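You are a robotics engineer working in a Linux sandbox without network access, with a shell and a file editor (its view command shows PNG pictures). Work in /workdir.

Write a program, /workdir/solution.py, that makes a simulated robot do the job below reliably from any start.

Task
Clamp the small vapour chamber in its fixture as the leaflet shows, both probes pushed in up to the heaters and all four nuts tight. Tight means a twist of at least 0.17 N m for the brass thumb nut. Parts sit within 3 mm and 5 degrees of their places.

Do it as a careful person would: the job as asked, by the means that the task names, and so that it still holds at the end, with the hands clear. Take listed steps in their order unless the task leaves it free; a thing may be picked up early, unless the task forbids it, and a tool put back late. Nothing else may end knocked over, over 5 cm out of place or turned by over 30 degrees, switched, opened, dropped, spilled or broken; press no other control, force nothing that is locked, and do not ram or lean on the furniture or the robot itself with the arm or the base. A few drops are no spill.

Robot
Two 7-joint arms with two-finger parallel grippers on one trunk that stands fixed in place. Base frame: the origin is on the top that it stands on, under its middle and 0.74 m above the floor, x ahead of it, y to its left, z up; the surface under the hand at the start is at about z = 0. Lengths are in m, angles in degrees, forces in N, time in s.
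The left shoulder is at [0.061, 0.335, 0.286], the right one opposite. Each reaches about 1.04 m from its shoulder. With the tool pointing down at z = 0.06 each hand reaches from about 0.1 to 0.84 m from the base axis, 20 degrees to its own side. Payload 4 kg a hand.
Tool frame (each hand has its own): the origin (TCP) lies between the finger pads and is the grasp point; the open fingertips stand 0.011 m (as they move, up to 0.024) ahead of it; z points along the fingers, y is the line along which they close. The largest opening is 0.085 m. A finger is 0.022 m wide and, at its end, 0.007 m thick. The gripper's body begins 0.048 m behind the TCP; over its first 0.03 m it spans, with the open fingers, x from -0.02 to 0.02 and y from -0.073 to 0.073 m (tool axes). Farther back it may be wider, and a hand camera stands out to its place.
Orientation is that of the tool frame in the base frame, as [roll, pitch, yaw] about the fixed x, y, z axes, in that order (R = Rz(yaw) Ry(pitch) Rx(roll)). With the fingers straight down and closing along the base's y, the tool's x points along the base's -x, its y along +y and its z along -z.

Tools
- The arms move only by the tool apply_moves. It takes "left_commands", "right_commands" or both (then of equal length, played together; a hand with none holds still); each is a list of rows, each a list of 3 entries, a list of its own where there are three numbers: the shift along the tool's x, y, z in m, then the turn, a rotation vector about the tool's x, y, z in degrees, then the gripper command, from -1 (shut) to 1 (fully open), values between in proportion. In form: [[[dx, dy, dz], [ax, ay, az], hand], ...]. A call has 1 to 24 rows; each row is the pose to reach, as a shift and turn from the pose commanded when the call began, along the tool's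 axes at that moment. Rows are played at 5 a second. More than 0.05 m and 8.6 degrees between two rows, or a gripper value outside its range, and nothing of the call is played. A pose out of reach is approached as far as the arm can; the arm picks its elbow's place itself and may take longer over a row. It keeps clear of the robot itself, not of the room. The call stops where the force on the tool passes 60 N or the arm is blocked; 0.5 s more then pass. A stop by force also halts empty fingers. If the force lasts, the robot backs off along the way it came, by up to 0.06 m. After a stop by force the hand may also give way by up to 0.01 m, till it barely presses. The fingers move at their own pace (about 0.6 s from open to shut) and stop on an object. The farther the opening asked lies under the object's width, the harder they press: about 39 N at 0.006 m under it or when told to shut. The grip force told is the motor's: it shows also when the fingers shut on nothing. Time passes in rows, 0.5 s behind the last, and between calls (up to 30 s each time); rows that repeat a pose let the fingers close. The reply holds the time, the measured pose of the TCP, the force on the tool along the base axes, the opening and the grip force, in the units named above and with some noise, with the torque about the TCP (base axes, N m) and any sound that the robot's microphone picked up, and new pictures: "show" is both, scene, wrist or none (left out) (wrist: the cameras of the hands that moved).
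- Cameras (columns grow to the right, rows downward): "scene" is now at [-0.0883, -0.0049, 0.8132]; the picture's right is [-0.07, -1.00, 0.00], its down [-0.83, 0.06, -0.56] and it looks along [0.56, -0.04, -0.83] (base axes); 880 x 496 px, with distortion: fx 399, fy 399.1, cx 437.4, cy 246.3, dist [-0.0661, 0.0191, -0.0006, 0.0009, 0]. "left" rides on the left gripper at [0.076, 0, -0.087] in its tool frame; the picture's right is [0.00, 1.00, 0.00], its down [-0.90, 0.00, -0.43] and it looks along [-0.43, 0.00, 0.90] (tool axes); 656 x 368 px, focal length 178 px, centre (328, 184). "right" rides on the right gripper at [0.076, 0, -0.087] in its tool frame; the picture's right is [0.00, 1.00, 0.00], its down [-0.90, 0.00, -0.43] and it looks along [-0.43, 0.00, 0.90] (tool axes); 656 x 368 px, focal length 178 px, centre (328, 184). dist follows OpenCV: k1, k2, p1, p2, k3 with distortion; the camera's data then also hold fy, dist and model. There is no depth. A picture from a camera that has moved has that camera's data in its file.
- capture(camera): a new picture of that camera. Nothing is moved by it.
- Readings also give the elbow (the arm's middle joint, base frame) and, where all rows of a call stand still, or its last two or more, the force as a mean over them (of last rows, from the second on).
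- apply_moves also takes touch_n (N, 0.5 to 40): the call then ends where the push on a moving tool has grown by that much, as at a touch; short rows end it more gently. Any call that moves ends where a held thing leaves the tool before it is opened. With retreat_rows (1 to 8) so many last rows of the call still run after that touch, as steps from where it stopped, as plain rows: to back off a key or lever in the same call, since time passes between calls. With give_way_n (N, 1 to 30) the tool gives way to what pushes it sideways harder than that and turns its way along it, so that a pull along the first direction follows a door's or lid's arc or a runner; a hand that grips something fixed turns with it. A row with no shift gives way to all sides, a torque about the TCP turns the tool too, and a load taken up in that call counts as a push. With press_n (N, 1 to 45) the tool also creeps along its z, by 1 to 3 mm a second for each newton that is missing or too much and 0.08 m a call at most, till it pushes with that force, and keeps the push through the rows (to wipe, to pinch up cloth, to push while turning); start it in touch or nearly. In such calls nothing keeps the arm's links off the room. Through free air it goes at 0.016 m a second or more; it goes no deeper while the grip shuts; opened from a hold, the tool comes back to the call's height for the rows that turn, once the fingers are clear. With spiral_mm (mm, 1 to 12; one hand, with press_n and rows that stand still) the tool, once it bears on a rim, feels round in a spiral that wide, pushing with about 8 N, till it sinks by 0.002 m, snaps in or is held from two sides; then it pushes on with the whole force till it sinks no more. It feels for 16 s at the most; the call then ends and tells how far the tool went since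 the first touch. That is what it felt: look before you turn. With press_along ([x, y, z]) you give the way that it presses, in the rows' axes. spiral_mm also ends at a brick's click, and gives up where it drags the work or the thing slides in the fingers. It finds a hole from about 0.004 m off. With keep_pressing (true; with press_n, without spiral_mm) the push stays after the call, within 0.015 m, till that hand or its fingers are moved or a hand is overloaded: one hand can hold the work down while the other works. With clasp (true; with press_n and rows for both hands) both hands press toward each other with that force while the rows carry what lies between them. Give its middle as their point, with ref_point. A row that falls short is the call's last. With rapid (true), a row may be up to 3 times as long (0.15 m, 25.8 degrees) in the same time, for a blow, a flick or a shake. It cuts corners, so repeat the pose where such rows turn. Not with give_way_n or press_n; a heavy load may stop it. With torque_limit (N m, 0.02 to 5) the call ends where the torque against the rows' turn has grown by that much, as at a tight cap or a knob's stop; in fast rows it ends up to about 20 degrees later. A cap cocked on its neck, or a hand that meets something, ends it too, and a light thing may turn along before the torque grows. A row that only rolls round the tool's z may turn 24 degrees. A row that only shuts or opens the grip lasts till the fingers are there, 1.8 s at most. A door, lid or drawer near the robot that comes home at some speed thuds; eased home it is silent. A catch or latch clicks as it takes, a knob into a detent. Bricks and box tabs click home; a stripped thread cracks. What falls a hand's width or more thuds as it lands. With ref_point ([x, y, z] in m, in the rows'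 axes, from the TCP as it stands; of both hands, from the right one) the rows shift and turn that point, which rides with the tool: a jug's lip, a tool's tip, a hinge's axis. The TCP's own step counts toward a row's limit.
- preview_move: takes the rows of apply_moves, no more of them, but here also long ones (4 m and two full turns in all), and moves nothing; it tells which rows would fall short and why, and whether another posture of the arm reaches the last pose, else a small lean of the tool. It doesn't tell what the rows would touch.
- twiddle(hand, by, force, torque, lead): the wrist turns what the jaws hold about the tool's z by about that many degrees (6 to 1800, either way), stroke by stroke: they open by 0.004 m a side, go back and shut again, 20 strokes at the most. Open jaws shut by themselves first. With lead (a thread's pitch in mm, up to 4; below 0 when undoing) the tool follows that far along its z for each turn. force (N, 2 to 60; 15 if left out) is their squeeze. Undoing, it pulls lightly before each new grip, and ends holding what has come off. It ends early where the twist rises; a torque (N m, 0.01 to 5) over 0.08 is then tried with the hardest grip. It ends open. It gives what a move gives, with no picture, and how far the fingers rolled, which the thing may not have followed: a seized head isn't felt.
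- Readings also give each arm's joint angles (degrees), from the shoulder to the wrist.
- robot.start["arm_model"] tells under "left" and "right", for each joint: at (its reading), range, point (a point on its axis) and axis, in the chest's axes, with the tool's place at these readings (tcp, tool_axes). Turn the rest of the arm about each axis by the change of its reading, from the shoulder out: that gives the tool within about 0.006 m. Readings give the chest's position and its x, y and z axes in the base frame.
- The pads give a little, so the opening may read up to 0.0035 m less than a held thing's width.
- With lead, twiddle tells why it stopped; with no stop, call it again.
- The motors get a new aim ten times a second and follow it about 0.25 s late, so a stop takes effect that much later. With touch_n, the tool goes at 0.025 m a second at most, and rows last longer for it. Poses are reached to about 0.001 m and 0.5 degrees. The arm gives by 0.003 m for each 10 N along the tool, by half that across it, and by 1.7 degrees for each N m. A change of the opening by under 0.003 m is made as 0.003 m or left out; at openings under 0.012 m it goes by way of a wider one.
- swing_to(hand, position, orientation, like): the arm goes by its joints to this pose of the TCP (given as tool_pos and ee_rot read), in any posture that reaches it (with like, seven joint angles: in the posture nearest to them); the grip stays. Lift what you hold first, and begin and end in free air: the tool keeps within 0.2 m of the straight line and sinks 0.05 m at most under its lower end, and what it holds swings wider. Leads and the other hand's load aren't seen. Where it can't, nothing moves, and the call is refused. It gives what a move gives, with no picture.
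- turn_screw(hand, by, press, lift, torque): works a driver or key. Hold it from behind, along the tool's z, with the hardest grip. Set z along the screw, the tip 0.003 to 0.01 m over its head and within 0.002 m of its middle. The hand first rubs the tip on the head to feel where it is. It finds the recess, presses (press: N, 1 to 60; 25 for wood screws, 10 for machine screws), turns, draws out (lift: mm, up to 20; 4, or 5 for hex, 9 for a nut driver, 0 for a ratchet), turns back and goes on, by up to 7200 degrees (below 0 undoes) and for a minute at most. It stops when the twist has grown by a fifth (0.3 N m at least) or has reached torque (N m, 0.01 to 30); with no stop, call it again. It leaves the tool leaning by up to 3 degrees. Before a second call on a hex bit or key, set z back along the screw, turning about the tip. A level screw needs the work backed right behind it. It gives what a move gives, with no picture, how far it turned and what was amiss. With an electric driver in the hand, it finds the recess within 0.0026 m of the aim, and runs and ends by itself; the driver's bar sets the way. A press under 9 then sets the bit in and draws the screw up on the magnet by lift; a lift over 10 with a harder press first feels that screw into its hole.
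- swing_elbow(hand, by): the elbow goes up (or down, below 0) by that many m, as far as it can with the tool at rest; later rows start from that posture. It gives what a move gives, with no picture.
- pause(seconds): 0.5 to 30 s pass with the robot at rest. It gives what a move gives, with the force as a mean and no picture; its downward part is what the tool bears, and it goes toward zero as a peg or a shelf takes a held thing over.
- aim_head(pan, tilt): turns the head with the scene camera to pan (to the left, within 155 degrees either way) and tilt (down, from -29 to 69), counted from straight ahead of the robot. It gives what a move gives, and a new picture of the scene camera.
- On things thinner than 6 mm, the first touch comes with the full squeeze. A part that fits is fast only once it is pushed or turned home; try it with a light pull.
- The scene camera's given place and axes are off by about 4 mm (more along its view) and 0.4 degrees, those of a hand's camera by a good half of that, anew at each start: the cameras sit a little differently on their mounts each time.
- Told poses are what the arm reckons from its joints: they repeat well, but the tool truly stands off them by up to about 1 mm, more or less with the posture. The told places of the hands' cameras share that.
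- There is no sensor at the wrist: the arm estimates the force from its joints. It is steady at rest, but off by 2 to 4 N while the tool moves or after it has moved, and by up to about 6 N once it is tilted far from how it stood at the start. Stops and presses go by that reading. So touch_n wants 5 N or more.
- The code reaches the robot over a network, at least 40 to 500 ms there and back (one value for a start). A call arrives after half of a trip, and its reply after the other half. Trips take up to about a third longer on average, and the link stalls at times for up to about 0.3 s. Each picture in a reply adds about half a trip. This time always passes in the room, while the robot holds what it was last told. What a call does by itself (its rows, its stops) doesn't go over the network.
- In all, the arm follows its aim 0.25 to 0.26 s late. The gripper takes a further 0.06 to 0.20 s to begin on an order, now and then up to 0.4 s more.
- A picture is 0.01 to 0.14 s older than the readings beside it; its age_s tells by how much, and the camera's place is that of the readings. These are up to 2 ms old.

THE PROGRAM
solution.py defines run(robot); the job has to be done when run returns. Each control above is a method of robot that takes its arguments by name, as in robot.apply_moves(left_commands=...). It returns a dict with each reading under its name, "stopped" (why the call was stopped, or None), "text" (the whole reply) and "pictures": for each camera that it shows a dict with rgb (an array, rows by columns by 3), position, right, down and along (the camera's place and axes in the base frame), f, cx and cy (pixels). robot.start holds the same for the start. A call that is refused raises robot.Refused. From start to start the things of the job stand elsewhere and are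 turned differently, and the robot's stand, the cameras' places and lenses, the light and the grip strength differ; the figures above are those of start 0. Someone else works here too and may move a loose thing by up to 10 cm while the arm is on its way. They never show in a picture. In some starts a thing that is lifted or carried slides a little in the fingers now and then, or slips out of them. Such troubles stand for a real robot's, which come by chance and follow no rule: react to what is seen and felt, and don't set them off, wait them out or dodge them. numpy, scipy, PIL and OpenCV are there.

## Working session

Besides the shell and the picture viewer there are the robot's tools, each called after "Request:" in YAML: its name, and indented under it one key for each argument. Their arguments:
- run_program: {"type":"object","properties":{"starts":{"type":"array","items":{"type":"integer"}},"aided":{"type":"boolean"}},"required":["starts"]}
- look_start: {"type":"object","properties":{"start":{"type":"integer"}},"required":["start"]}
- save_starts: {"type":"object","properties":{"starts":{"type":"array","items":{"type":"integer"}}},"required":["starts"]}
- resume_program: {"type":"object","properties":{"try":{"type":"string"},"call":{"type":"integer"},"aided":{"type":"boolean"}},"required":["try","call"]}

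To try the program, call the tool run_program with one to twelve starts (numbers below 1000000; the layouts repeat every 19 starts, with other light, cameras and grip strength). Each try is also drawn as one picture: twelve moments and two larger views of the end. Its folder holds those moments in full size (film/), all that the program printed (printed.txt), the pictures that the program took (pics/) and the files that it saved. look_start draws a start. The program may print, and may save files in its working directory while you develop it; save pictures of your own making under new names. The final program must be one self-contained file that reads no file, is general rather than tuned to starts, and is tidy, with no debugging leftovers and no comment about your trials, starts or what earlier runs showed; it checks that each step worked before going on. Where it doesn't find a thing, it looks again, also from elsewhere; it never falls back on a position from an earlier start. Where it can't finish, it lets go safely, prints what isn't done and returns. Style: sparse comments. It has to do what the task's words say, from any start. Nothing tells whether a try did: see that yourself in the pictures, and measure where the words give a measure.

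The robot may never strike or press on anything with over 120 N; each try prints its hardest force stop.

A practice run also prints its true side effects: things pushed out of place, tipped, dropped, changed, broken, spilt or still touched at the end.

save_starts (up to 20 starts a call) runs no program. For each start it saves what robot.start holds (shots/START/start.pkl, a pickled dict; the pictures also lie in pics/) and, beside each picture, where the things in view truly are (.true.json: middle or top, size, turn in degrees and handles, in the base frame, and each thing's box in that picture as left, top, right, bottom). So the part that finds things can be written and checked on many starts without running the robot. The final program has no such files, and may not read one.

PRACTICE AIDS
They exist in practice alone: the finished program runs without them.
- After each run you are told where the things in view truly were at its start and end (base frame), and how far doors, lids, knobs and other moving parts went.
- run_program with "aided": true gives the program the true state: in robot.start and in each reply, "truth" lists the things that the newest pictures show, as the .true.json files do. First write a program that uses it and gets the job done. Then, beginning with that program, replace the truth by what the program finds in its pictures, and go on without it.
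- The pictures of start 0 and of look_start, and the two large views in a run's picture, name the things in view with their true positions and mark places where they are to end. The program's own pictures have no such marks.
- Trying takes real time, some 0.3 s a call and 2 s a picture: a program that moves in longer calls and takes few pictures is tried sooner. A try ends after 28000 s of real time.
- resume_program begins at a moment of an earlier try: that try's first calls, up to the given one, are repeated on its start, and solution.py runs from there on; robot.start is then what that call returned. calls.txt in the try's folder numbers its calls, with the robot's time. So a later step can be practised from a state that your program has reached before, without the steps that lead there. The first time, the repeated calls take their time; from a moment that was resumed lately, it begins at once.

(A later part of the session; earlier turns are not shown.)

```bash
cd /workdir && cat src/f_job.py
```

```text
# ---------------------------------------------------------------- the job

TWISTS = (0.3, 0.3, 0.26, 0.23, 0.2, 0.18)
PATIENCE = 36
DETOUR, HOPELESS = 10, 48
FEELERS = 9
STUDY_SIGHTS = ((-0.25, 0), (0.1, 0.65), (-0.3, -0.7))


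class Plan:
    """An arm takes a part from pick to place: the seat of the step, or without a step a spot on the mat."""

    def __init__(self, cost, arm, part, grasp, pick, place, step=None):
        self.cost, self.arm, self.part, self.grasp = cost, arm, part, grasp
        self.pick, self.place, self.step = pick, place, step
        self.held = inv(grasp.offset)
        self.entered, self.route, self.short = False, [], 0.0


class Job:
    def __init__(self, robot):
        self.robot = robot
        self.arms = [Arm(robot, side) for side in ("left", "right")]
        self.active, self.bench = None, None
        self.fixtures = {}
        self.disturbed, self.jammed = False, None

    # ------------------------------------------------------------ getting about

    def room(self, arm, without=None):
        other = self.arms[arm is self.arms[0]]
        pose = other.home if other is self.active else other.aim
        boxes = np.r_[pose @ hand(WIDEST), other.limbs(pose), other.column]
        return np.r_[boxes, self.bench.room(without)] if self.bench else boxes

    def route(self, arm, start, goal, opening, load, without=None):
        """A way that is free and that the robot's own preview passes."""
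        found = routes(arm, start, goal, opening, load, self.room(arm, without))
        return next((poses for poses in itertools.islice(found, 5) if arm.reaches(poses)), None)

    def go(self, arm, goal, route=None):
        """Takes an arm through free air to a pose. The other arm goes home first."""
        if self.active not in (arm, None):
            self.park()
        self.active = arm
        if arm in self.fixtures:
            self.bench.fixture = self.fixtures[arm]
        route = route or self.route(arm, arm.aim, goal, round(arm.holding or arm.opening), arm.load)
        if route is None and not arm.holding and self.straighten(arm):
            route = self.route(arm, arm.aim, goal, round(arm.opening), NO_BOXES)
        arrived = route is not None and arm.play(route)
        arm.check_load()
        if not arrived:
            arm.shunned.append(goal)
            raise Trouble(f"the {arm.side} arm " + ("was stopped on its way" if route else "finds no way"))
        if norm((arm.aim - arm.pose)[:3, 3]) > 1.5:
            arm.settle(goal, 1)

    def straighten(self, arm):
        """Rises above everything and swings home into a plain posture."""
        outward = arm.aim[:2, 3] - arm.shoulder[:2]
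        above = tool(*(arm.shoulder[:2] + 460 * outward / norm(outward)), SAFE_HEIGHT, yaw_of(arm.aim))
        for high in (arm.home, above, at_height(arm.aim, SAFE_HEIGHT)):
            route = self.route(arm, arm.aim, high, round(arm.opening), NO_BOXES)
            if route and arm.play(route):
                arm.swing(arm.home)
                return True
        return False

    def park(self):
        arm = self.active
        if arm:
            self.go(arm, arm.home)
            if arm.joints[1] < 0 or max(abs(arm.joints[2]), abs(arm.joints[4])) > 60:
                arm.swing(arm.home)
        self.active = None

    # ------------------------------------------------------------ looking

    def scene(self, pan=None, tilt=None):
        self.park()
        reply = self.robot.capture(camera="scene") if pan is None else self.robot.aim_head(pan=pan, tilt=tilt)
        return View(reply["pictures"]["scene"], np.concatenate([arm.pose @ hand(WIDEST) for arm in self.arms]))

    def look_at(self, arm, spot, height, sight=STUDY_SIGHTS[0], unlike=()):
        """A picture of a spot from so high above it, with the hand turned otherwise than in the given views."""
        poses = [pose for pose in vantages(arm, spot, height, sight, self.room(arm))
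                 if all(abs(wrap(yaw_of(pose) - yaw_of(view.tool))) > 75 for view in unlike)]
        arm.opening = WIDEST
        for pose in poses[:9:3]:
            with contextlib.suppress(Trouble):
                self.go(arm, pose)
                return arm.look()
        raise Trouble(f"the {arm.side} hand cannot look there")

    def views_of(self, spot, height, sights):
        """Pictures of a spot along these lines of sight, by whichever hand gets there."""
        for arm in sorted(self.arms, key=lambda a: abs(norm((a.shoulder - spot)[:2]) - 480) - 120 * (a is self.active)):
            views = []
            for sight in sights:
                with contextlib.suppress(Trouble):
                    views.append(self.look_at(arm, spot, height, sight))
            if len(views) >= min(2, len(sights)):
                return views
        return []

    def survey(self):
        for arm in self.arms:
            arm.move(at_height(arm.aim, SAFE_HEIGHT))
        for arm in self.arms:
            self.go(arm, arm.home)
        for aim in ((), (0, 60), (-35, 55), (35, 55), (0, 42)):
            scene = self.scene(*aim)
            poses, sure = find_fixture(scene)
            if sure > 0.45:
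                break
        else:
            raise Trouble("the fixture is not to be seen")
        leaflets = [find_leaflet(scene, pose) for pose in poses]
        front = int(leaflets[1][1] > leaflets[0][1])
        self.bench = Bench(poses[front], leaflets[front][0], [(0, 0)] + [arm.shoulder[:2] for arm in self.arms])
        self.bench.note(scene)
        for arm in self.arms:
            self.gauge(arm)

    def gauge(self, arm):
        """Measures the fixture with this arm's own camera, from three sides."""
        pose, views = self.bench.fixture, []
        for height in (300, 220, 220):
            views.append(self.look_at(arm, apply(pose, -23 * X), height, unlike=views))
            if len(views) == 1:
                guesses = [pose @ frame(yaw=a) for a in (-3, -1.5, 0, 1.5, 3)]
                pose = fit(PLATE, best_match(PLATE, guesses, lattice(30, 2), views[0]), views)
        pose = fit(PLATE, pose, views, (3, 3, 1, 0, 0, 2), reach=2)
        if min(support(PLATE, pose, view) for view in views) < 0.45:
            raise Trouble("the fixture cannot be measured")
        self.bench.fixture = self.fixtures[arm] = pose
        self.bench.leaflet = fit(LEAFLET, self.bench.leaflet, views, (10, 10, 0, 0, 0, 2), reach=6)
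        for view in views:
            self.bench.note(view)

    def glance(self, spot, height=260):
        for view in self.views_of(spot * (1, 1, 0), height, STUDY_SIGHTS[:1]):
            self.bench.note(view)

    def locate(self, kind, spot):
        """Studies from several sides where a part lies near a spot, and how."""
        bench, best, views = self.bench, Part(kind, frame(), 0.25), []
        for _ in range(2):
            fresh = self.views_of(np.r_[spot[:2], 40 * bench.on_fixture(spot, 40)], 170 + norm(SHAPES[kind].half), STUDY_SIGHTS)
            views += fresh
            part = bench.study(kind, spot, fresh) if fresh else None
            if part is None or part.score < 0.15:
                break
            best = part if part.score > best.score - 0.1 * best.studied else best
            if norm((part.spot - spot)[:2]) < 70:
                break
            spot = part.spot
        if best.studied:
            bench.add(best)
            if best.score > 0.45:
                bench.duds = [(other, where) for other, where in bench.duds if norm(where - best.spot) > 30]
        for view in views:
            bench.note(view)
        for step in bench.open_steps(kind) if best.score > 0.4 and kind != "nut" else ():
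            out = bench.standing_out(best, step)
            if out is not None and out < 1.3 and step is not self.jammed and (kind == "probe" or self.press(step)):
                bench.forget(best)
                bench.done.append(step)

    def follow(self, clue):
        """Looks closely at what may be a part, and takes it for none if it still does not show as one."""
        bench = self.bench
        for look, *where in ((self.glance, clue.spot, 200), (self.locate, clue.kind, clue.spot)):
            look(*where)
            merits = [p.merit for p in bench.candidates(clue.kind) if p.overlaps(clue)]
            if not merits or max(merits) > 0.15:
                return
        bench.duds += [(clue.kind, clue.spot)] * 2

    def search(self, kind, last=None):
        """The loose parts of a kind; looks further and further afield till one is known."""
        bench, wanted = self.bench, len(self.bench.open_steps(kind))
        looks = [(self.glance, last, 280)] if last is not None else []
        looks += [(lambda *aim: bench.note(self.scene(*aim)), *aim) for aim in ((0, 60), (-35, 62), (35, 62), (0, 45))]
        spots = [apply(bench.fixture, (x, y, 0)) for y in (330, -330, 0) for x in (-200, 100)]
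        spots = [spot for spot in spots if bench.open_mat(spot)]
        looks += [(self.glance, spot) for spot in spots]
        looks += [(self.locate, kind, spot) for spot in [apply(bench.fixture, -23 * X)] + spots]
        for look, *where in looks + [(lambda: None,)]:
            for clue in bench.candidates(kind)[:4]:
                if clue in bench.loose and -0.35 < bench.trust(clue) <= bench.trust(bench.candidates(kind)[0]) < 0.15:
                    self.follow(clue)
            parts = [p for p in bench.candidates(kind) if bench.trust(p) >= 0.15]
            if parts or len(bench.open_steps(kind)) < wanted:
                return parts[:len(bench.open_steps(kind))]
            look(*where)
        bench.duds = []
        raise Trouble(f"no {kind} is to be found")

    def audit(self):
        """Looks whether what a knock could unseat is still in its seat, and if not, where it has gone."""
        bench = self.bench
        views = self.views_of(apply(bench.fixture, (-23, 0, 40)), 200, STUDY_SIGHTS) if bench.exposed() else []
        amiss = [step for step in bench.exposed()
                 if bench.sits(step, views) is False or step.kind in ("heater", "chamber") and not self.press(step)]
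        for step in amiss:
            print(f"The {step.name} is not found in its seat.")
            bench.done.remove(step)
            self.locate(step.kind, bench.seat(step)[:3, 3])
        self.disturbed = False

    # ------------------------------------------------------------ planning

    def plan(self, part, step):
        """The best way to seat a part, or else to set it down where it can be taken anew."""
        plan = None
        for other in self.bench.open_steps(step.kind):
            if other is not self.jammed and (out := self.bench.standing_out(part, other)) is not None:
                plan = self.plan_on(part, other, out)
        if plan is None and part.kind == step.kind and part.upright and part.on_mat and gap(part.boxes, self.bench.room(part)) > -1:
            plan = self.plan_direct(part, step, fine_grasps(part.kind), part)
        if plan and plan.cost < DETOUR + 6 or self.bench.pins_cradle(part):
            return plan
        relay = self.plan_relay(part)
        return relay if plan is None or relay and relay.cost + DETOUR / 2 < plan.cost else plan

    def plan_direct(self, part, step, grasps, without):
        plans = []
        for arm, grasp in itertools.product(self.arms, grasps):
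            room = self.room(arm, without)
            picks = options(arm, part.kind, part.pose, grasp, grasp.opening, room)
            puts = options(arm, part.kind, self.bench.seat(step), grasp, grasp.release, room) if picks else []
            for (a, pick), (b, place) in itertools.product(picks, puts):
                spin = abs(arm.roll(pick @ grasp.offset) - arm.roll(place @ grasp.offset))
                plans.append(Plan(a + b + spin / 200 + (arm is not self.active), arm, part, grasp, pick, place, step))
        return min(plans, key=lambda p: p.cost, default=None)

    def plan_on(self, part, step, out):
        """A way to take hold of a part that has entered its seat, to bring it home."""
        shift = out * self.bench.way(step)
        plans = [Plan(cost + (arm is not self.active), arm, part, grasp, pick, moved(pick, -shift), step)
                 for arm, grasp in itertools.product(self.arms, fine_grasps(part.kind))
                 for cost, pick in options(arm, part.kind, moved(self.bench.seat(step), shift), grasp, grasp.release, self.room(arm, part))]
        for plan in plans:
            plan.entered = True
        return min(plans, key=lambda p: p.cost, default=None)

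    def places(self, part, stance):
        """Poses on the mat for a part in that stance, such that the work can go on from there."""
        for spot in itertools.islice(self.bench.free_spots(part), 0, None, 4):
            for yaw in range(0, SYMMETRY[part.kind] or 1 if stance[2, 2] > 0.99 else 360, 45):
                place = frame(*spot, yaw) @ frame(z=rest_height(part.kind, stance)) @ stance
                if self.bench.has_room(part, place) and self.handy(Part(part.kind, place), part):
                    yield place

    def handy(self, part, without):
        """Whether a part could be fitted from where it is, or be stood up from there, or will tip over by itself."""
        if part.upright:
            return self.plan_direct(part, self.bench.open_steps(part.kind)[0], fine_grasps(part.kind)[:2], without)
        rooms = {arm: self.room(arm, without) for arm in self.arms}
        return not part.on_mat or any(strain(arm, pick @ grasp.offset, grasp.opening, room) < 25
                                      for _, grasp, pick in turnings(part, np.eye(4))[:24] for arm, room in rooms.items())

    def plan_relay(self, part):
        """A way to move a part to a better spot: upright if that can be done in one go, or else nearer to that."""
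        kind, best, bound = part.kind, None, HOPELESS
        halfway = [frame(roll=90)] if kind in ("heater", "sleeve", "nut") else [frame(pitch=a) for a in (60, -60) if part.pose[2, 2] < 0]
        for stance in [np.eye(4)] + halfway:
            places = list(itertools.islice(self.places(part, stance), 16))
            rooms = {arm: self.room(arm, part) for arm in self.arms}
            for least, grasp, pick in turnings(part, stance):
                if bound < least + 8:
                    break
                for arm, room in rooms.items():
                    cost = grasp.cost + strain(arm, pick @ grasp.offset, grasp.opening, room) + (arm is not self.active)
                    if cost < bound - 2:
                        put, place = self.best_place(arm, part, pick, grasp, places)
                        if cost + put < bound:
                            best, bound = Plan(cost + put, arm, part, grasp, pick, place), cost + put
            if best:
                return best
        return None

    def best_place(self, arm, part, pick, grasp, places):
        room, roll, found = self.room(arm, part), arm.roll(pick @ grasp.offset), []
        for n, place in enumerate(places):
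< truncated 82 characters >100, twin)
                      for cost, twin in options(arm, part.kind, place, grasp, grasp.opening, room)]
            if len(found) > 6:
                break
        return min(found, key=lambda f: f[0], default=(np.inf, None))

    def hover(self, plan):
        """Where the tool pauses before the part goes into its place."""
        before = self.bench.way(plan.step) * (plan.step.depth + 10) if plan.step else LIFT * Z
        return moved(plan.place @ inv(plan.held), before)

    # ------------------------------------------------------------ handling

    def approach(self, step):
        """Brings a hand over the next part to be moved, till a close look agrees with the plan."""
        bench, last = self.bench, None
        for _ in range(10):
            parts = bench.strays()[:1] or self.search(step.kind, last)
            if step in bench.done or not parts:
                return None
            parts.sort(key=lambda p: norm(p.spot - (bench.seat(step)[:3, 3] if last is None else last)) - 300 * bench.trust(p))
            sure = [part for part in parts if part.studied or part.upright and part.on_mat]
            plan = next(filter(None, (self.plan(part, step) for part in sure)), None)
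            part = plan.part if plan else parts[0]
            last = part.spot
            if plan:
                arm, before = plan.arm, bench.fixture
                arm.opening = min(WIDEST, max(55, plan.grasp.width + 30))
                try:
                    self.go(arm, backed(plan.pick @ plan.grasp.offset, STAND_OFF))
                except Trouble as trouble:
                    print(f"Trying otherwise: {trouble}.")
                    continue
                if plan.step:
                    plan.place = bench.fixture @ inv(before) @ plan.place
                view = arm.look()
                seen = [p for p in bench.note(view) if p.kind == part.kind and p.overlaps(part) and p.sure]
                if part.studied and bench.on_fixture(part.spot, 25) and not part.gone(view):
                    seen = [part]
                if seen and self.agrees(plan, seen[0], view):
                    return plan
                if seen or part.gone(view):
                    continue
            elif part.studied and part.score > 0.35 and not bench.pins_cradle(part):
                self.nudge(part)
            bench.duds += [(part.kind, part.spot)] * (part in sure)
            bench.forget(part)
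            self.locate(part.kind, part.spot)
        self.start_afresh()
        raise Trouble(f"no {step.kind} can be taken")

    def start_afresh(self):
        """Forgets the false sightings and the poses that did not work."""
        self.bench.duds, self.jammed = [], None
        for arm in self.arms:
            arm.shunned = []

    def nudge(self, part):
        """Draws a part that cannot be taken where it lies a little way into the open."""
        ways = [(*stroke, arm) for arm in self.arms for stroke in strokes(arm, part, self.room(arm, part))]
        if not ways:
            return
        _, start, end, arm = min(ways, key=lambda way: way[0])
        arm.opening, self.disturbed = 0, self.disturbed or self.bench.on_fixture(part.spot, 40)
        arm.shunned.append(end)
        self.go(arm, backed(start, STAND_OFF))
        arm.move(backed(start, 10), 8)
        arm.feel(backed(start, -5), 6)
        arm.play(between(arm.aim, moved(arm.aim, (end - start)[:3, 3]), 3), press_n=5, give_way_n=10)
        arm.move(backed(arm.aim, STAND_OFF), 12)

    def agrees(self, plan, part, view):
        """Whether the plan suits a part as it is seen now; if so, the plan is brought up to date."""
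        arm, kind, grasp = plan.arm, part.kind, plan.grasp
        if part.on_mat:
            pose = at_height(part.pose, self.bench.fixture[2, 3] + rest_height(kind, part.pose))
            part.pose = fit(part.shape, pose, [view], steady(kind, pose), 1.5)
        self.bench.add(part)
        pose = part.pose
        if plan.entered:
            out = self.bench.standing_out(part, plan.step)
            pose = pose if out is None else moved(plan.place, out * self.bench.way(plan.step))
        pick = nearest_twin(kind, pose, plan.pick)
        if distance(pick, plan.pick) > 8 or norm(turn_between(pick, plan.pick)) > 12:
            return False
        plan.part, plan.pick = part, pick
        goal = pick @ grasp.offset
        if strain(arm, goal, grasp.release if plan.entered else grasp.opening, self.room(arm, part)) == np.inf:
            arm.shunned.append(goal)
            return False
        if not plan.entered:
            plan.route = self.route(arm, moved(goal, LIFT * Z), self.hover(plan), grasp.width, plan.held @ part.shape.boxes, part)
        if plan.route is None or not arm.reaches([goal, plan.place @ grasp.offset][:1 + plan.entered]):
            arm.shunned += [goal, plan.place @ grasp.offset]
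            return False
        return True

    def take(self, plan):
        arm, grasp, kind = plan.arm, plan.grasp, plan.part.kind
        goal = plan.pick @ grasp.offset
        self.bench.forget(plan.part)
        arm.opening = grasp.release if plan.entered else grasp.opening
        arm.move(backed(goal, STAND_OFF - 8), 8)
        arm.feel(goal, 12)
        if norm((arm.pose - goal)[:3, 3]) > 3:
            arm.shunned.append(goal)
            raise Trouble(f"the fingers met something above the {kind}")
        arm.settle(goal, 0.7)
        plan.held[[0, 2], 3] = (inv(arm.pose) @ plan.pick)[[0, 2], 3]
        arm.grip(grasp.width - 14 if grasp.width > 30 else 0)
        if not -3.5 < arm.width - grasp.width < 2 and (plan.step or abs(arm.width - grasp.width) > 6):
            arm.shunned.append(goal)
            raise Trouble(f"the fingers closed to {arm.width:.0f} mm on the {kind}")
        arm.load, arm.holding = plan.held @ plan.part.shape.boxes, arm.width
        self.check_hold(plan)

    def carry(self, plan):
        """Lifts the held part gently, so as not to force one that is caught, and takes it over its place."""
        arm, start = plan.arm, plan.arm.aim
        rising = list(itertools.takewhile(lambda pose: distance(pose, start) < 0.1, plan.route[:-1]))
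        free = arm.move(rising[-1] if rising else moved(start, LIFT * Z), 5, touch_n=20)
        arm.check_load()
        if not free:
            arm.drop_load()
            arm.shunned.append(start)
            raise Trouble(f"the {plan.part.kind} is caught")
        self.go(arm, self.hover(plan), plan.route[len(rising):-1] + [self.hover(plan)])

    def check_hold(self, plan):
        """Looks how the part sits between the fingers."""
        view, shape = plan.arm.look(), plan.part.shape
        plan.arm.check_load()
        seen = inv(view.tool) @ fit(shape, view.tool @ plan.held, [view], (3, 1, 0, 0, 0, 0), 2, view.tool[:3, :3])
        plan.held[0, 3] += 0.4 * (seen - plan.held)[0, 3]

    def push(self, plan, aside=(0, 0, 0)):
        """Feels the held part home, and tells whether it has entered its seat."""
        arm, way = plan.arm, self.bench.way(plan.step)
        goal = moved(plan.place @ inv(plan.held), plan.step.thread * way + aside)
        if (arm.pose - goal)[:3, 3] @ way > -1:
            arm.feel(moved(goal, -3 * way), 8, 3.8)
        arm.check_load()
        plan.short = (arm.pose - goal)[:3, 3] @ way
        return plan.short < (1.5 if plan.step.thread else min(6, plan.step.depth / 2))

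    def insert(self, plan):
        """Puts the held part into its seat; where it does not enter, a little to one side or the other."""
        arm, step = plan.arm, plan.step
        way = self.bench.way(step)
        if plan.entered and self.push(plan):
            return
        across = self.bench.fixture[:3, 1] if step.kind == "probe" else np.cross(plan.place[:3, :3] @ plan.held[1, :3], way)
        for a, b in ((0, 0), (1.2, 0), (-1.2, 0), (0, 1), (0, -1)):
            if a or b or plan.entered:
                arm.feel(moved(arm.aim, way * ((self.hover(plan) - arm.aim)[:3, 3] @ way)), 20)
            self.check_hold(plan)
            aside = a * across + b * np.cross(way, across)
            arm.settle(moved(plan.place @ inv(plan.held), way * (step.depth + 1.5) + aside))
            if self.push(plan, aside):
                return
        arm.feel(moved(arm.aim, way * ((self.hover(plan) - arm.aim)[:3, 3] @ way)), 20)
        arm.shunned.append(plan.place @ plan.grasp.offset)
        raise Trouble(f"the {step.name} does not go in")

    def press(self, step):
        """Presses on a part in its seat with the fingertips, and tells whether it is down, as far as that can be felt."""
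        top = corners(SHAPES[step.kind].boxes)[..., 2].max() + tips(FEELERS)
        ways = [(self.fixtures[arm] @ step.seat @ tool(0, 0, top, yaw), arm) for arm in self.arms for yaw in range(0, 360, 45)]
        costs = [strain(arm, backed(pose, 5), FEELERS, self.room(arm)) + 3 * (arm is not self.active)
                 + abs(wrap(yaw_of(pose) - yaw_of(arm.aim))) / 90 for pose, arm in ways]
        if min(costs) == np.inf:
            return True
        pose, arm = ways[np.argmin(costs)]
        arm.opening = FEELERS
        self.go(arm, backed(pose, STAND_OFF))
        arm.move(backed(pose, 12), 10)
        arm.feel(backed(pose, -5), 7)
        high = (arm.pose - pose)[2, 3]
        arm.move(backed(pose, STAND_OFF), 12)
        if high > 1.5:
            self.jammed = step
        return -3.5 < high <= 1.5

    def screw(self, plan):
        """Runs a nut down its stud till it is tight. Where the fingers slip before the full twist, a lesser one must show."""
        arm = plan.arm
        arm.drop_load()
        thread = (arm.pose @ plan.held - plan.place)[2, 3]
        turns = [(900, TWISTS[0])] * round(thread / 2) + [(360, twist) for twist in TWISTS]
        if not any(arm.twiddle(by, twist) for by, twist in turns):
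            raise Trouble(f"the {plan.step.name} does not get tight")

    def set_down(self, plan):
        arm = plan.arm
        arm.feel(moved(plan.place @ inv(plan.held), -6 * Z), 7)
        arm.check_load()
        self.let_go(arm, max(plan.grasp.opening, arm.width + 10))
        if plan.part.studied:
            self.locate(plan.part.kind, plan.place[:3, 3])
        else:
            self.bench.add(Part(plan.part.kind, plan.place, 0.6))

    def let_go(self, arm, opening):
        arm.drop_load()
        arm.grip(min(WIDEST, opening))
        arm.feel(backed(arm.aim, 12), 20)
        arm.move(backed(arm.aim, STAND_OFF - 12), 12)

    def put_aside(self, plan):
        """Sets the held part down on the mat, or failing that on what is under it."""
        arm, part = plan.arm, Part(plan.part.kind, plan.arm.pose @ plan.held, studied=True)
        stance = np.eye(4) if plan.step else frame(yaw=-yaw_of(plan.place)) @ moved(plan.place, -plan.place[:3, 3])
        places = list(itertools.islice(self.places(part, stance), 16))
        plan.part, plan.step = part, None
        for _ in range(3):
            plan.place = self.best_place(arm, part, part.pose, plan.grasp, places)[1]
            with contextlib.suppress(Trouble):
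                if arm.holding and plan.place is not None:
                    self.go(arm, self.hover(plan))
                    return self.set_down(plan)
        if arm.holding:
            arm.feel(moved(arm.aim, -part.spot[2] * Z), 7)
        self.release(plan)

    def release(self, plan):
        """Gets the hand clear of a part that it has lost or missed, and finds the part again."""
        arm = plan.arm
        spot = (arm.pose @ plan.held)[:3, 3]
        self.disturbed |= self.bench.on_fixture(spot, 40)
        self.let_go(arm, max(arm.opening, arm.width + 5))
        self.locate(plan.part.kind, spot)

    def do(self, step):
        """Moves one part: into its seat, or to where it can be taken better."""
        plan = self.approach(step)
        if plan is None:
            return
        arm, step = plan.arm, plan.step
        if self.bench.on_fixture(plan.part.spot, 15) and not plan.entered:
            self.disturbed, self.jammed = True, None
        try:
            self.take(plan)
            if not plan.entered:
                self.carry(plan)
            if not step:
                return self.set_down(plan)
            self.insert(plan)
            if step.thread:
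                self.screw(plan)
        except Trouble as trouble:
            print(f"Trying again: {trouble}.")
            self.disturbed |= self.bench.on_fixture(arm.pose[:3, 3])
            return self.put_aside(plan) if arm.holding else self.release(plan)
        self.let_go(arm, max(plan.grasp.release, arm.opening))
        if self.bench.sits(step, [arm.look()]) and self.is_home(plan):
            self.bench.done.append(step)
        else:
            self.locate(step.kind, plan.place[:3, 3])

    def is_home(self, plan):
        """Whether a part was felt to go all the way in. After a second grip that says less, and the fingertips are asked."""
        if plan.step.kind == "probe":
            return -2.9 < plan.short < (3 if plan.entered else 1.5)
        return bool(plan.step.thread) or abs(plan.short) < 1.5 and not plan.entered or self.press(plan.step)

    def build(self):
        """Works through the open steps in their order, as long as there is headway."""
        bench, tries = self.bench, collections.Counter()
        while steps := bench.open_steps():
            tries[steps[0]] += 1
            if tries[steps[0]] > PATIENCE:
                raise Trouble(f"the {steps[0].name} does not get into its seat")
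            try:
                if self.disturbed and not bench.strays():
                    self.audit()
                else:
                    self.do(steps[0])
            except Trouble as trouble:
                print(f"Trying again: {trouble}.")
                tries[steps[0]] += PATIENCE // 4
            if steps[0] in bench.done:
                self.start_afresh()

    def retighten(self):
        """Goes round the nuts twice more, since each one that is drawn down may ease the others."""
        for step in [step for step in STEPS if step.thread] * 2:
            self.bench.done.remove(step)
            self.bench.add(Part(step.kind, self.bench.seat(step), 0.5, studied=True))
            self.build()

    def work(self):
        self.survey()
        self.build()
        self.retighten()
        self.audit()
        self.build()
        self.bench.done = [step for step in STEPS if not step.thread or self.press(step)]
        if self.bench.open_steps():
            raise Trouble("the stack stands too high")


def run(robot):
    job = Job(robot)
    try:
        job.work()
        print("The stack is built and clamped.")
    except Trouble as trouble:
        steps = job.bench.open_steps() if job.bench else STEPS
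        print(f"Not finished, since {trouble}. Not done: {', '.join(step.name for step in steps)}.")
    with contextlib.suppress(Trouble):
        job.park()
```

```bash
cd /workdir && cat src/c_motion.py src/d_plan.py
```

```text
# ---------------------------------------------------------------- arms

DOWN = np.diag([-1.0, 1, -1, 1])
CAMERA = frame(75.7, 0, -86.3) @ frame(pitch=-25.5) @ frame(yaw=90)
WIDEST = 85
SAFE_HEIGHT = 370
UPPER_ARM, FOREARM, WRIST = 421, 314, 309.5
TRUNK = np.array([box((-70, 45), (-35, 35), (0, 900)), box((-55, 55), (-50, 50), (0, 25))])
PALM = [box((-38, 38), (-38, 38), (-130, -66)), box((-45, 45), (-45, 45), (-WRIST - 40, -130)),
        box((38, 106), (-23, 23), (-124, -78)), box((-58, -38), (-25, 25), (-128, -78)),
        box((38, 90), (-48, 48), (-192, -133))]


class Trouble(Exception):
    """A step did not go as it should."""


def tool(x, y, z, yaw, pitch=0.0):
    return frame(x, y, z, yaw, -pitch) @ DOWN


def backed(pose, by):
    return pose @ frame(z=-by)


def tips(width):
    """How far the fingertips stand ahead of the TCP."""
    return np.sqrt(57.15 ** 2 - (width / 2 - 5.4) ** 2) - 32.7


@functools.lru_cache(maxsize=32)
def hand(width):
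    """The gripper as boxes in the tool frame; the first two are the pads."""
    half, tip = width / 2, tips(width)
    finger = [(11, half, half + 7.5, tip - 38, tip), (9, half + 7.5, half + 15, tip - 38, tip - 5),
              (19, half, half + 31, tip - 58, tip - 38)]
    return np.array([box((-x, x), (s * a, s * b), (top, end)) for x, a, b, top, end in finger for s in (1, -1)]
                    + [box((-20, 20), (-max(63, half + 31), max(63, half + 31)), (-90, min(-48, tip - 58)))] + PALM)


def pad_edges(width):
    """The edges of the open pads that stand out in a hand's own picture."""
    tip = tips(width) + 0.6
    ends = [((-10.8, 0, -33), (-10.8, 0, -3)), ((-8, 0, 0), (8.5, 0, 0)), ((10.6, 1.6, -33), (10.6, 1.6, -3)),
            ((10.6, 0.7, 0), (10.6, 6, 0)), ((10.6, 2.2, -36.9), (10.6, 6, -36.9))]
    return Shape([], [], [(np.add(e, (0, width / 2, tip)) * (1, s, 1), X) for e in ends for s in (1, -1)])


def blend(a, b, share, spin=0.0):
    """The pose that share of the way from a to b, with so many degrees of the way as a turn about the upright."""
    rest = turn_between(a, moved(b, turn=-spin * Z))
    return moved(moved(a, share * (b - a)[:3, 3], share * rest), turn=share * spin * Z)


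def between(a, b, step=45.0, spin=0.0):
    """Poses on the straight way from a to b, a row apart."""
    turn = abs(spin) + norm(turn_between(a, moved(b, turn=-spin * Z)))
    count = int(max(1, np.ceil(norm((b - a)[:3, 3]) / step), np.ceil(turn / 8)))
    return [blend(a, b, k / count, spin) for k in range(1, count + 1)]


class Arm:
    """One arm. It keeps the commanded pose, since rows count from that."""

    def __init__(self, robot, side):
        self.robot, self.side = robot, side
        self.sign = 1 if side == "left" else -1
        self.shoulder = 1000 * np.add(robot.start["arm_model"][side]["point"][1], robot.start["chest position"])
        self.column = frame(*self.shoulder)[None] @ box((-48, 48), (-48, 48), (-self.shoulder[2], 50))
        self.home = tool(430, self.sign * 560, SAFE_HEIGHT, self.sign * 210)
        self.mounts, self.shunned = [], []
        self.load, self.holding = NO_BOXES, 0
        self.read(robot.start)
        self.aim, self.opening = self.pose, min(WIDEST, self.width)

    def read(self, reply):
        roll, pitch, yaw = reply[f"{self.side}_ee_rot"]
        self.pose = frame(*np.multiply(reply[f"{self.side}_tool_pos"], 1000), yaw, pitch, roll)
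        self.width = 1000 * reply[f"{self.side}_gripper_width"]
        self.joints = np.array(reply[f"{self.side}_joint angles"])
        self.reply = reply

    def call(self, control, **arguments):
        try:
            self.read(control(**arguments))
        except self.robot.Refused as refusal:
            raise Trouble(f"the robot refused a call ({refusal})") from refusal

    def rows(self, poses):
        grip = float(np.clip(2 * self.opening / WIDEST - 1, -1, 1))
        rows, turn = [], np.zeros(3)
        for step in inv(self.aim) @ np.array(poses):
            short = turn_between(np.eye(4), step)
            turn = min(short, short * (1 - 360 / max(norm(short), 1e-9)), key=lambda t: norm(t - turn))
            rows.append([(step[:3, 3] / 1000).tolist(), turn.tolist(), grip])
        return {f"{self.side}_commands": rows}

    def play(self, poses, **options):
        """Goes through the poses and tells whether it got to the last."""
        for first in range(0, len(poses), 20):
            some = poses[first:first + 20]
            self.call(self.robot.apply_moves, **self.rows(some), **options)
            off = norm(self.pose[:3, 3] - some[-1][:3, 3]) > 8 or norm(turn_between(self.pose, some[-1])) > 3
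            if self.reply["stopped"] or off or "press_n" in options:
                self.aim = self.pose
                return False
            self.aim = some[-1]
        return True

    def move(self, pose, step=45.0, **options):
        return self.play(between(self.aim, pose, step) + [pose], **options)

    def settle(self, pose, within=0.4):
        """Goes to a pose in free air, works off what is left of the way, and counts from there."""
        if norm((pose - self.aim)[:3, 3]) > 0.1:
            self.move(pose, 20)
        for _ in range(3):
            off, turn = (pose - self.pose)[:3, 3], turn_between(self.pose, pose)
            if norm(off * (1, 1, 0.6)) > within or norm(turn) > 0.5:
                share = np.clip(1 - 0.3 / (norm(off) + 1e-9), 0.6, 1)
                self.move(moved(self.aim, share * off, turn * (norm(turn) > 0.5)))
        self.aim = pose

    def feel(self, goal, force, near=1.0):
        """Goes toward the goal till it is near or a touch has stopped it twice in one place."""
        for _ in range(5):
            start = self.pose[:3, 3]
            if self.move(goal, 4, touch_n=force) or min(norm(self.pose[:3, 3] - start) / 0.8,
                                                        norm((goal - self.pose)[:3, 3]) / near) < 1:
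                break

    def drop_load(self):
        self.load, self.holding = NO_BOXES, 0

    def check_load(self):
        if self.holding and (self.width < self.holding - 7 or "left the tool" in str(self.reply["stopped"])):
            self.drop_load()
            raise Trouble("the part has slipped out of the fingers")

    def swing(self, pose):
        like = [-self.sign * heading(pose[:3, 3] - self.shoulder), 20, 0, 95, 0, 65, self.sign * (180 - self.roll(pose))]
        angles = Rotation.from_matrix(pose[:3, :3]).as_euler("xyz", degrees=True)
        with contextlib.suppress(Trouble):
            self.call(self.robot.swing_to, hand=self.side, position=(pose[:3, 3] / 1000).tolist(), orientation=angles.tolist(), like=like)
            self.aim = self.pose

    def twiddle(self, by, torque):
        """Turns a nut clockwise and tells whether the twist rose to the torque."""
        self.call(self.robot.twiddle, hand=self.side, by=by, lead=1.0, torque=torque)
        self.aim, self.opening = self.pose, self.width
        return "rose to the torque" in self.reply["text"]

    def grip(self, opening):
        self.opening = opening
        self.play([self.aim] * 2)

    def look(self):
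        """A picture from the hand. With the fingers wide open it also shows how the camera sits on its mount."""
        view = View(self.robot.capture(camera=self.side)["pictures"][self.side])
        view.tool = view.pose @ inv(CAMERA)
        view.tool[:3, 3] = self.pose[:3, 3]
        if self.width > WIDEST - 0.3 and len(self.mounts) < 7:
            pads, view.pose = pad_edges(self.width), CAMERA
            shifts = np.concatenate([lattice(6, 0.5) + z * Z for z in range(-8, 9)]) @ CAMERA[:3, :3].T
            seen = fit(pads, best_match(pads, [np.eye(4)], shifts, view), [view], (3, 3, 3, 0, 0, 0), 1.5)
            self.mounts += [-seen[:3, 3]] * (support(pads, seen, view) > 0.5)
        view.pose = view.tool @ moved(CAMERA, np.median(self.mounts, 0) if self.mounts else 0)
        view.screens = view.tool @ hand(self.width)[:7]
        return view

    def links(self, pose):
        """The elbow, at its highest, and the wrist for a pose of the tool."""
        wrist = apply(pose, -WRIST * Z)
        span = norm(wrist - self.shoulder)
        along = (wrist - self.shoulder) / span
        up = Z - along * along[2] - 1e-3 * X
        middle = np.clip((span ** 2 + UPPER_ARM ** 2 - FOREARM ** 2) / (2 * span), -UPPER_ARM, UPPER_ARM)
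        return self.shoulder + middle * along + np.sqrt(UPPER_ARM ** 2 - middle ** 2) * up / norm(up), wrist

    def slack(self, pose):
        """How far, in mm or degrees, a pose lies within the arm's reach."""
        elbow, wrist = self.links(pose)
        span = norm(wrist - self.shoulder)
        bend = np.degrees(np.arccos(np.clip((wrist - elbow) @ pose[:3, 2] / FOREARM, -1, 1)))
        outward = (wrist - self.shoulder)[:2]
        lean = (elbow - self.shoulder)[:2] @ outward / norm(outward)
        slack = min(span - 255, 726 - span, 3 * (113 - bend), lean - 55)
        return min(slack, 3 * (gap(self.limbs(pose), TRUNK) - 5)) if slack > -50 else slack

    def limbs(self, pose):
        elbow, wrist = self.links(pose)
        return np.array([beam(self.shoulder, elbow, 95, 95), beam(elbow, wrist, 85, 85)])

    def roll(self, pose):
        """About where the last joint stands for a pose, from 0 to 360 over its range."""
        return (yaw_of(pose) - heading(apply(pose, -WRIST * Z) - self.shoulder)) % 360

    def spin(self, a, b):
        """The turn about the upright from pose a to pose b that keeps the last joint within its range."""
        start = self.roll(a) + 360 * round((180 - self.sign * self.joints[6] - self.roll(a)) / 360)
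        swing = wrap(heading(apply(b, -WRIST * Z) - self.shoulder) - heading(apply(a, -WRIST * Z) - self.shoulder))
        return self.roll(b) - start + swing

    def reaches(self, poses):
        """Whether the robot's own preview passes these poses."""
        for count in (24, 12, 6):
            some = poses[::-max(1, -(-len(poses) // count))][::-1]
            try:
                return f"{self.side} hand would fall short" not in self.robot.preview_move(**self.rows(some))
            except self.robot.Refused:
                continue
        return False


# ---------------------------------------------------------------- planning

# How a part is held to be fitted: the hand's yaw on it, where the fingertips go, and the width between them.
GRIPS = {
    "cradle": [(0, (0, 0, -4), 50), (90, (0, 0, -4), 80)],
    "heater": [(0, (x, 0, 4.5), 20) for x in (0, 2.5, -2.5)],
    "probe": [(180, (0, 0, -5), 16), (0, (0, 0, -5), 16)],
    "chamber": [(0, (0, 0, -1.8), 50), (180, (0, 0, -1.8), 50), (90, (0, -5.5, -1.8), 80), (-90, (0, -5.5, -1.8), 80)],
    "sink": [(0, (0, 0, 10), 50), (90, (0, 0, 10), 80)],
    "sleeve": [(0, (0, 0, 0), 16)],
    "nut": [(0, (0, 0, -3), 25)],
}
STAND_OFF = 48
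LIFT = 10
STEEPEST = 64


class Grasp:
    """A way to hold a part: offset is the tool's pose in the part's frame."""

    def __init__(self, kind, yaw, spot, width, pitch=0.0, roll=0.0):
        self.width, self.cost = width, 0.0
        self.opening = min(WIDEST, width + 10)
        self.release = min(WIDEST, width + 5)
        low = spot[2] - 11 * abs(np.sin(np.radians(pitch)))
        bottom = {"chamber": -1.8, "sink": 7}.get(kind, 2 - SHAPES[kind].half[2])
        lift = max(0, bottom - low) * (abs(pitch) < STEEPEST and not roll)
        self.offset = frame(roll=roll) @ backed(tool(*(spot + lift * Z), yaw, pitch), tips(width))


def fine_grasps(kind):
    return [Grasp(kind, *grip, pitch) for pitch in ((0,) if kind == "nut" else (0, 12, -12)) for grip in GRIPS[kind]]


@functools.cache
def rough_grasps(kind):
    """All the ways to hold a part well enough to put it somewhere else."""
    shape, grasps = SHAPES[kind], {}
    sides = {(yaw, spot[1], width, 0) for yaw, spot, width in GRIPS[kind]}
    sides |= {(yaw, 0, 25, 0) for yaw in (20, -20) if kind == "heater"}
    sides |= {(0, 0, 2 * shape.half[2], 90)} if kind in ("heater", "sleeve", "nut") else set()
    for (yaw, y, width, roll), pitch in itertools.product(sorted(sides), [*range(-180, 180, 15), 8, -8]):
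        flats = FINS if kind == "sink" else shape.boxes[0]
        if not SYMMETRY[kind]:
            flats = np.diag([5, 5, shape.half[2], 1]) if roll else flats @ np.diag([0.2, 0.2, 1, 1])
        pad = lattice(1, 0.1, 11 * X, 15 * Z) + (tips(width) - 15) * Z
        axes = tool(0, 0, 0, yaw, pitch)[:3, :3]
        for back, aside in itertools.product((-6, 0, 4, 8, 16, 28), (0, 0.4, -0.4)):
            spot = flats[:3, 3] + y * Y + axes @ (aside * shape.half[:2].min(), 0, -back)
            grasp = Grasp(kind, yaw, spot, width, pitch, roll)
            touch = apply(grasp.offset, pad)
            touch = touch[(np.abs(apply(inv(flats), touch)) < 1).all(1)]
            if len(touch) >= 8 and gap(grasp.offset @ hand(grasp.opening), shape.boxes) > 1:
                grasp.cost = 100 / (len(touch) + 6) + norm(touch.mean(0) - flats[:3, 3]) / 8 + 4 * (yaw % 90 > 0)
                grasps[grasp.offset.round().tobytes()] = grasp
    return list(grasps.values())


def slant(poses):
    """How far tools lean from pointing straight down; infinite beyond what will do over a bench."""
    angle = np.degrees(np.arccos(np.clip(-poses[..., 2, 2], -1, 1)))
    return np.where(angle < STEEPEST, angle, np.inf)


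def turnings(part, stance):
    """The ways to take a part so that it can be put down in that stance, as (least cost, grasp, twin pose), the best first."""
    picks, puts = twins(part.kind, part.pose), twins(part.kind, stance)
    ways = [(grasp.cost + (lean + slant(puts @ grasp.offset).min()) / 8, grasp, pick)
            for grasp in rough_grasps(part.kind) for pick, lean in zip(picks, slant(picks @ grasp.offset)) if lean < np.inf]
    return sorted((way for way in ways if way[0] < np.inf), key=lambda way: way[0])


def clearance(arm, pose, opening, room, load=NO_BOXES):
    """The room left around the hand and its load; none if the arm's links come near anything."""
    boxes = pose @ hand(opening)
    heights = corners(boxes)[..., 2]
    if heights.min() < -0.8 or gap(arm.limbs(pose), room) < 8:
        return -1.0
    return min(gap(np.r_[boxes, pose @ load], np.r_[room, TRUNK, arm.column]), heights[4:].min())


def strain(arm, pose, opening, room):
    """The cost of working at a pose and coming there along the tool; infinite where that is not possible."""
    if slant(pose) == np.inf or arm.slack(pose) < 0:
        return np.inf
    slack, free = min(arm.slack(pose), arm.slack(backed(pose, STAND_OFF))), np.inf
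    for by, up in ((0, 0), (0.5, 0), (1, 0), (1, 120)):
        free = min(free, clearance(arm, moved(backed(pose, by * STAND_OFF), up * Z), opening, room))
        if slack < 0 or free < 0.3:
            return np.inf
    setbacks = sum(2 + 6 * (norm(turn_between(pose, p)) < 25) for p in arm.shunned if distance(pose, p) < 60)
    return (slant(pose) / 8 + 12 / (free + 1) + 60 / (slack + 10) + max(0.0, abs(arm.roll(pose) - 180) - 130) / 20
            + max(0.0, -arm.sign * pose[1, 3] / 100) + setbacks)


def options(arm, kind, pose, grasp, opening, room):
    """The feasible ways to have a part at that pose in that grasp, as (cost, twin pose)."""
    costs = [(strain(arm, twin @ grasp.offset, opening, room), twin) for twin in twins(kind, pose)]
    return [c for c in costs if c[0] < np.inf]


def strokes(arm, part, room):
    """Ways to draw a part into the open with the shut fingertips on top of it, as (cost, start, end)."""
    body = part.boxes[:1]
    top = body[0, :3, 3] + Z / np.abs(inv(body[0])[:3, 2]).max()
    walls = room[corners(room)[..., 2].max(1) > part.spot[2]]
    for pitch, yaw in itertools.product((0, 20, -20), range(0, 360, 30)):
        start = backed(tool(*top, yaw, pitch), tips(0))
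        cost = strain(arm, start, 0, room)
        for way in level(circle(1, 12), 0) if cost < np.inf else ():
            for far in range(6, 56, 6):
                end, free = moved(start, far * way), gap(frame(*far * way) @ body, walls)
                if free < min(0, gap(body, walls)) - 1.5 or clearance(arm, end, 0, room) < 0.3:
                    break
                yield cost / 3 + far / 20 - min(free, 20) + 8 * sum(distance(end, p) < 20 for p in arm.shunned), start, end


def vantages(arm, spot, height, sight, room):
    """Tool poses from which the hand's camera has a spot in that line of sight, the easiest first."""
    poses = []
    for pitch, yaw in itertools.product((0, 20, -20, 40), range(0, 360, 20)):
        pose = tool(0, 0, 0, yaw, pitch)
        line = pose[:3, :3] @ (*sight, 1)
        pose[:3, 3] = spot + line * height / line[2] - pose[:3, :3] @ CAMERA[:3, 3]
        if arm.slack(pose) > 0 and clearance(arm, pose, WIDEST, room) > 18:
            cost = abs(pitch) / 5 + 60 / (arm.slack(pose) + 10) + abs(arm.roll(pose) - 180) / 100
            poses.append((cost + abs(wrap(yaw - yaw_of(arm.aim))) / 80, pose))
    return [pose for _, pose in sorted(poses, key=lambda p: p[0])]


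def track(arm, start, stops, goal, step):
    """Poses from start to goal by way of the stops; the tool has done its turning before the last stretch."""
    points = np.array([start[:2, 3], *stops, goal[:2, 3]])
    marks = np.r_[0, np.cumsum(norm(np.diff(points, axis=0), axis=1) + 0.01)]
    turned, spin = max(marks[-1] - 110, 0.3 * marks[-1]), arm.spin(start, goal)
    poses, share = [start], 0.0
    for mark in np.union1d(marks[1:], turned):
        before, share = share, min(1.0, mark / turned)
        pose = blend(start, goal, share, spin)
        pose[:2, 3] = [np.interp(mark, marks, p) for p in points.T]
        pose[2, 3] = np.interp(mark, marks[[0, -1]], (start[2, 3], goal[2, 3]))
        poses += between(poses[-1], pose, step, (share - before) * spin)
    return poses


def flight(arm, start, stops, goal, opening, load, room):
    """A track raised just enough to clear everything, and its cost.

    A load is kept low and over bare mat, where a fall does least harm.
    """
    step, margin, floor = (22, 10, LIFT) if len(load) else (40, 18, 45)
    poses = track(arm, start, stops, goal, step)
    least = min(0, arm.slack(start), arm.slack(goal)) - 5
    ends = [(max(clearance(arm, moved(end, up * Z), opening, room, load) for up in (0, 20, 40)), end) for end in (start, goal)]
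    body = np.r_[hand(opening), load]
    heights, lowest = [], []
    for pose in poses:
        lowest.append(pose[2, 3] + floor - corners(pose @ body)[..., 2].min())
        z = lowest[-1] if len(load) else max(lowest[-1], pose[2, 3])
        while z > lowest[-1] + 25 and arm.slack(at_height(pose, z + 25)) < least:
            z -= 25
        needed = min([margin] + [free - 1 + 0.1 * distance(pose, end) for free, end in ends])
        while (free := clearance(arm, at_height(pose, z), opening, room, load)) < needed:
            z += max(3, needed - free, (z - lowest[-1]) / 8)
            if z > SAFE_HEIGHT + 60:
                return np.inf, None
        if arm.slack(at_height(pose, z)) < least:
            return np.inf, None
        heights.append(z)
    count = np.arange(len(poses))
    heights = (heights - step * np.maximum(0, np.abs(count - count[:, None]) - 1) * 1.5).max(1)
    poses = [start] + [at_height(p, z) for p, z in zip(poses, heights)] + [goal]
    if min(arm.slack(p) for p in poses) < least:
        return np.inf, None
    over = [len(load) and gap(moved(p, (low - z - floor + 2) * Z) @ load, room) < 8 for p, z, low in zip(poses[1:], heights, lowest)]
    lengths = norm(np.diff([p[:3, 3] for p in poses], axis=0), axis=1)
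    risks = 1 + (heights - lowest) / 20 + 4 * np.array(over)
    rows = [p for a, b in zip(poses, poses[1:]) if not np.allclose(a, b, atol=0.01) for p in between(a, b, step + 8)]
    return lengths @ np.r_[risks, risks[-1]], rows + [goal]


def routes(arm, start, goal, opening, load, room):
    """Ways through free air from start to goal, the best first."""
    a, b = start[:2, 3], goal[:2, 3]
    gates = list(b + circle(150, 8))
    vias = list((a + b) / 2 + circle(60 + 0.25 * norm(b - a), 8))
    vias += [p for p in arm.shoulder[:2] + circle(430, 12) if p[0] > arm.shoulder[0] + 100]
    choices = [(p,) for p in gates + vias] + list(itertools.product(vias, gates))
    choices = [()] + sorted(choices, key=lambda stops: norm(np.diff([a, *stops, b], axis=0), axis=1).sum() + 60 * len(stops))
    batch = 24 if len(load) else 1
    for first in range(0, 72, batch):
        found = [flight(arm, start, stops, goal, opening, load, room) for stops in choices[first:first + batch]]
        yield from (rows for cost, rows in sorted(found, key=lambda f: f[0]) if rows)
```

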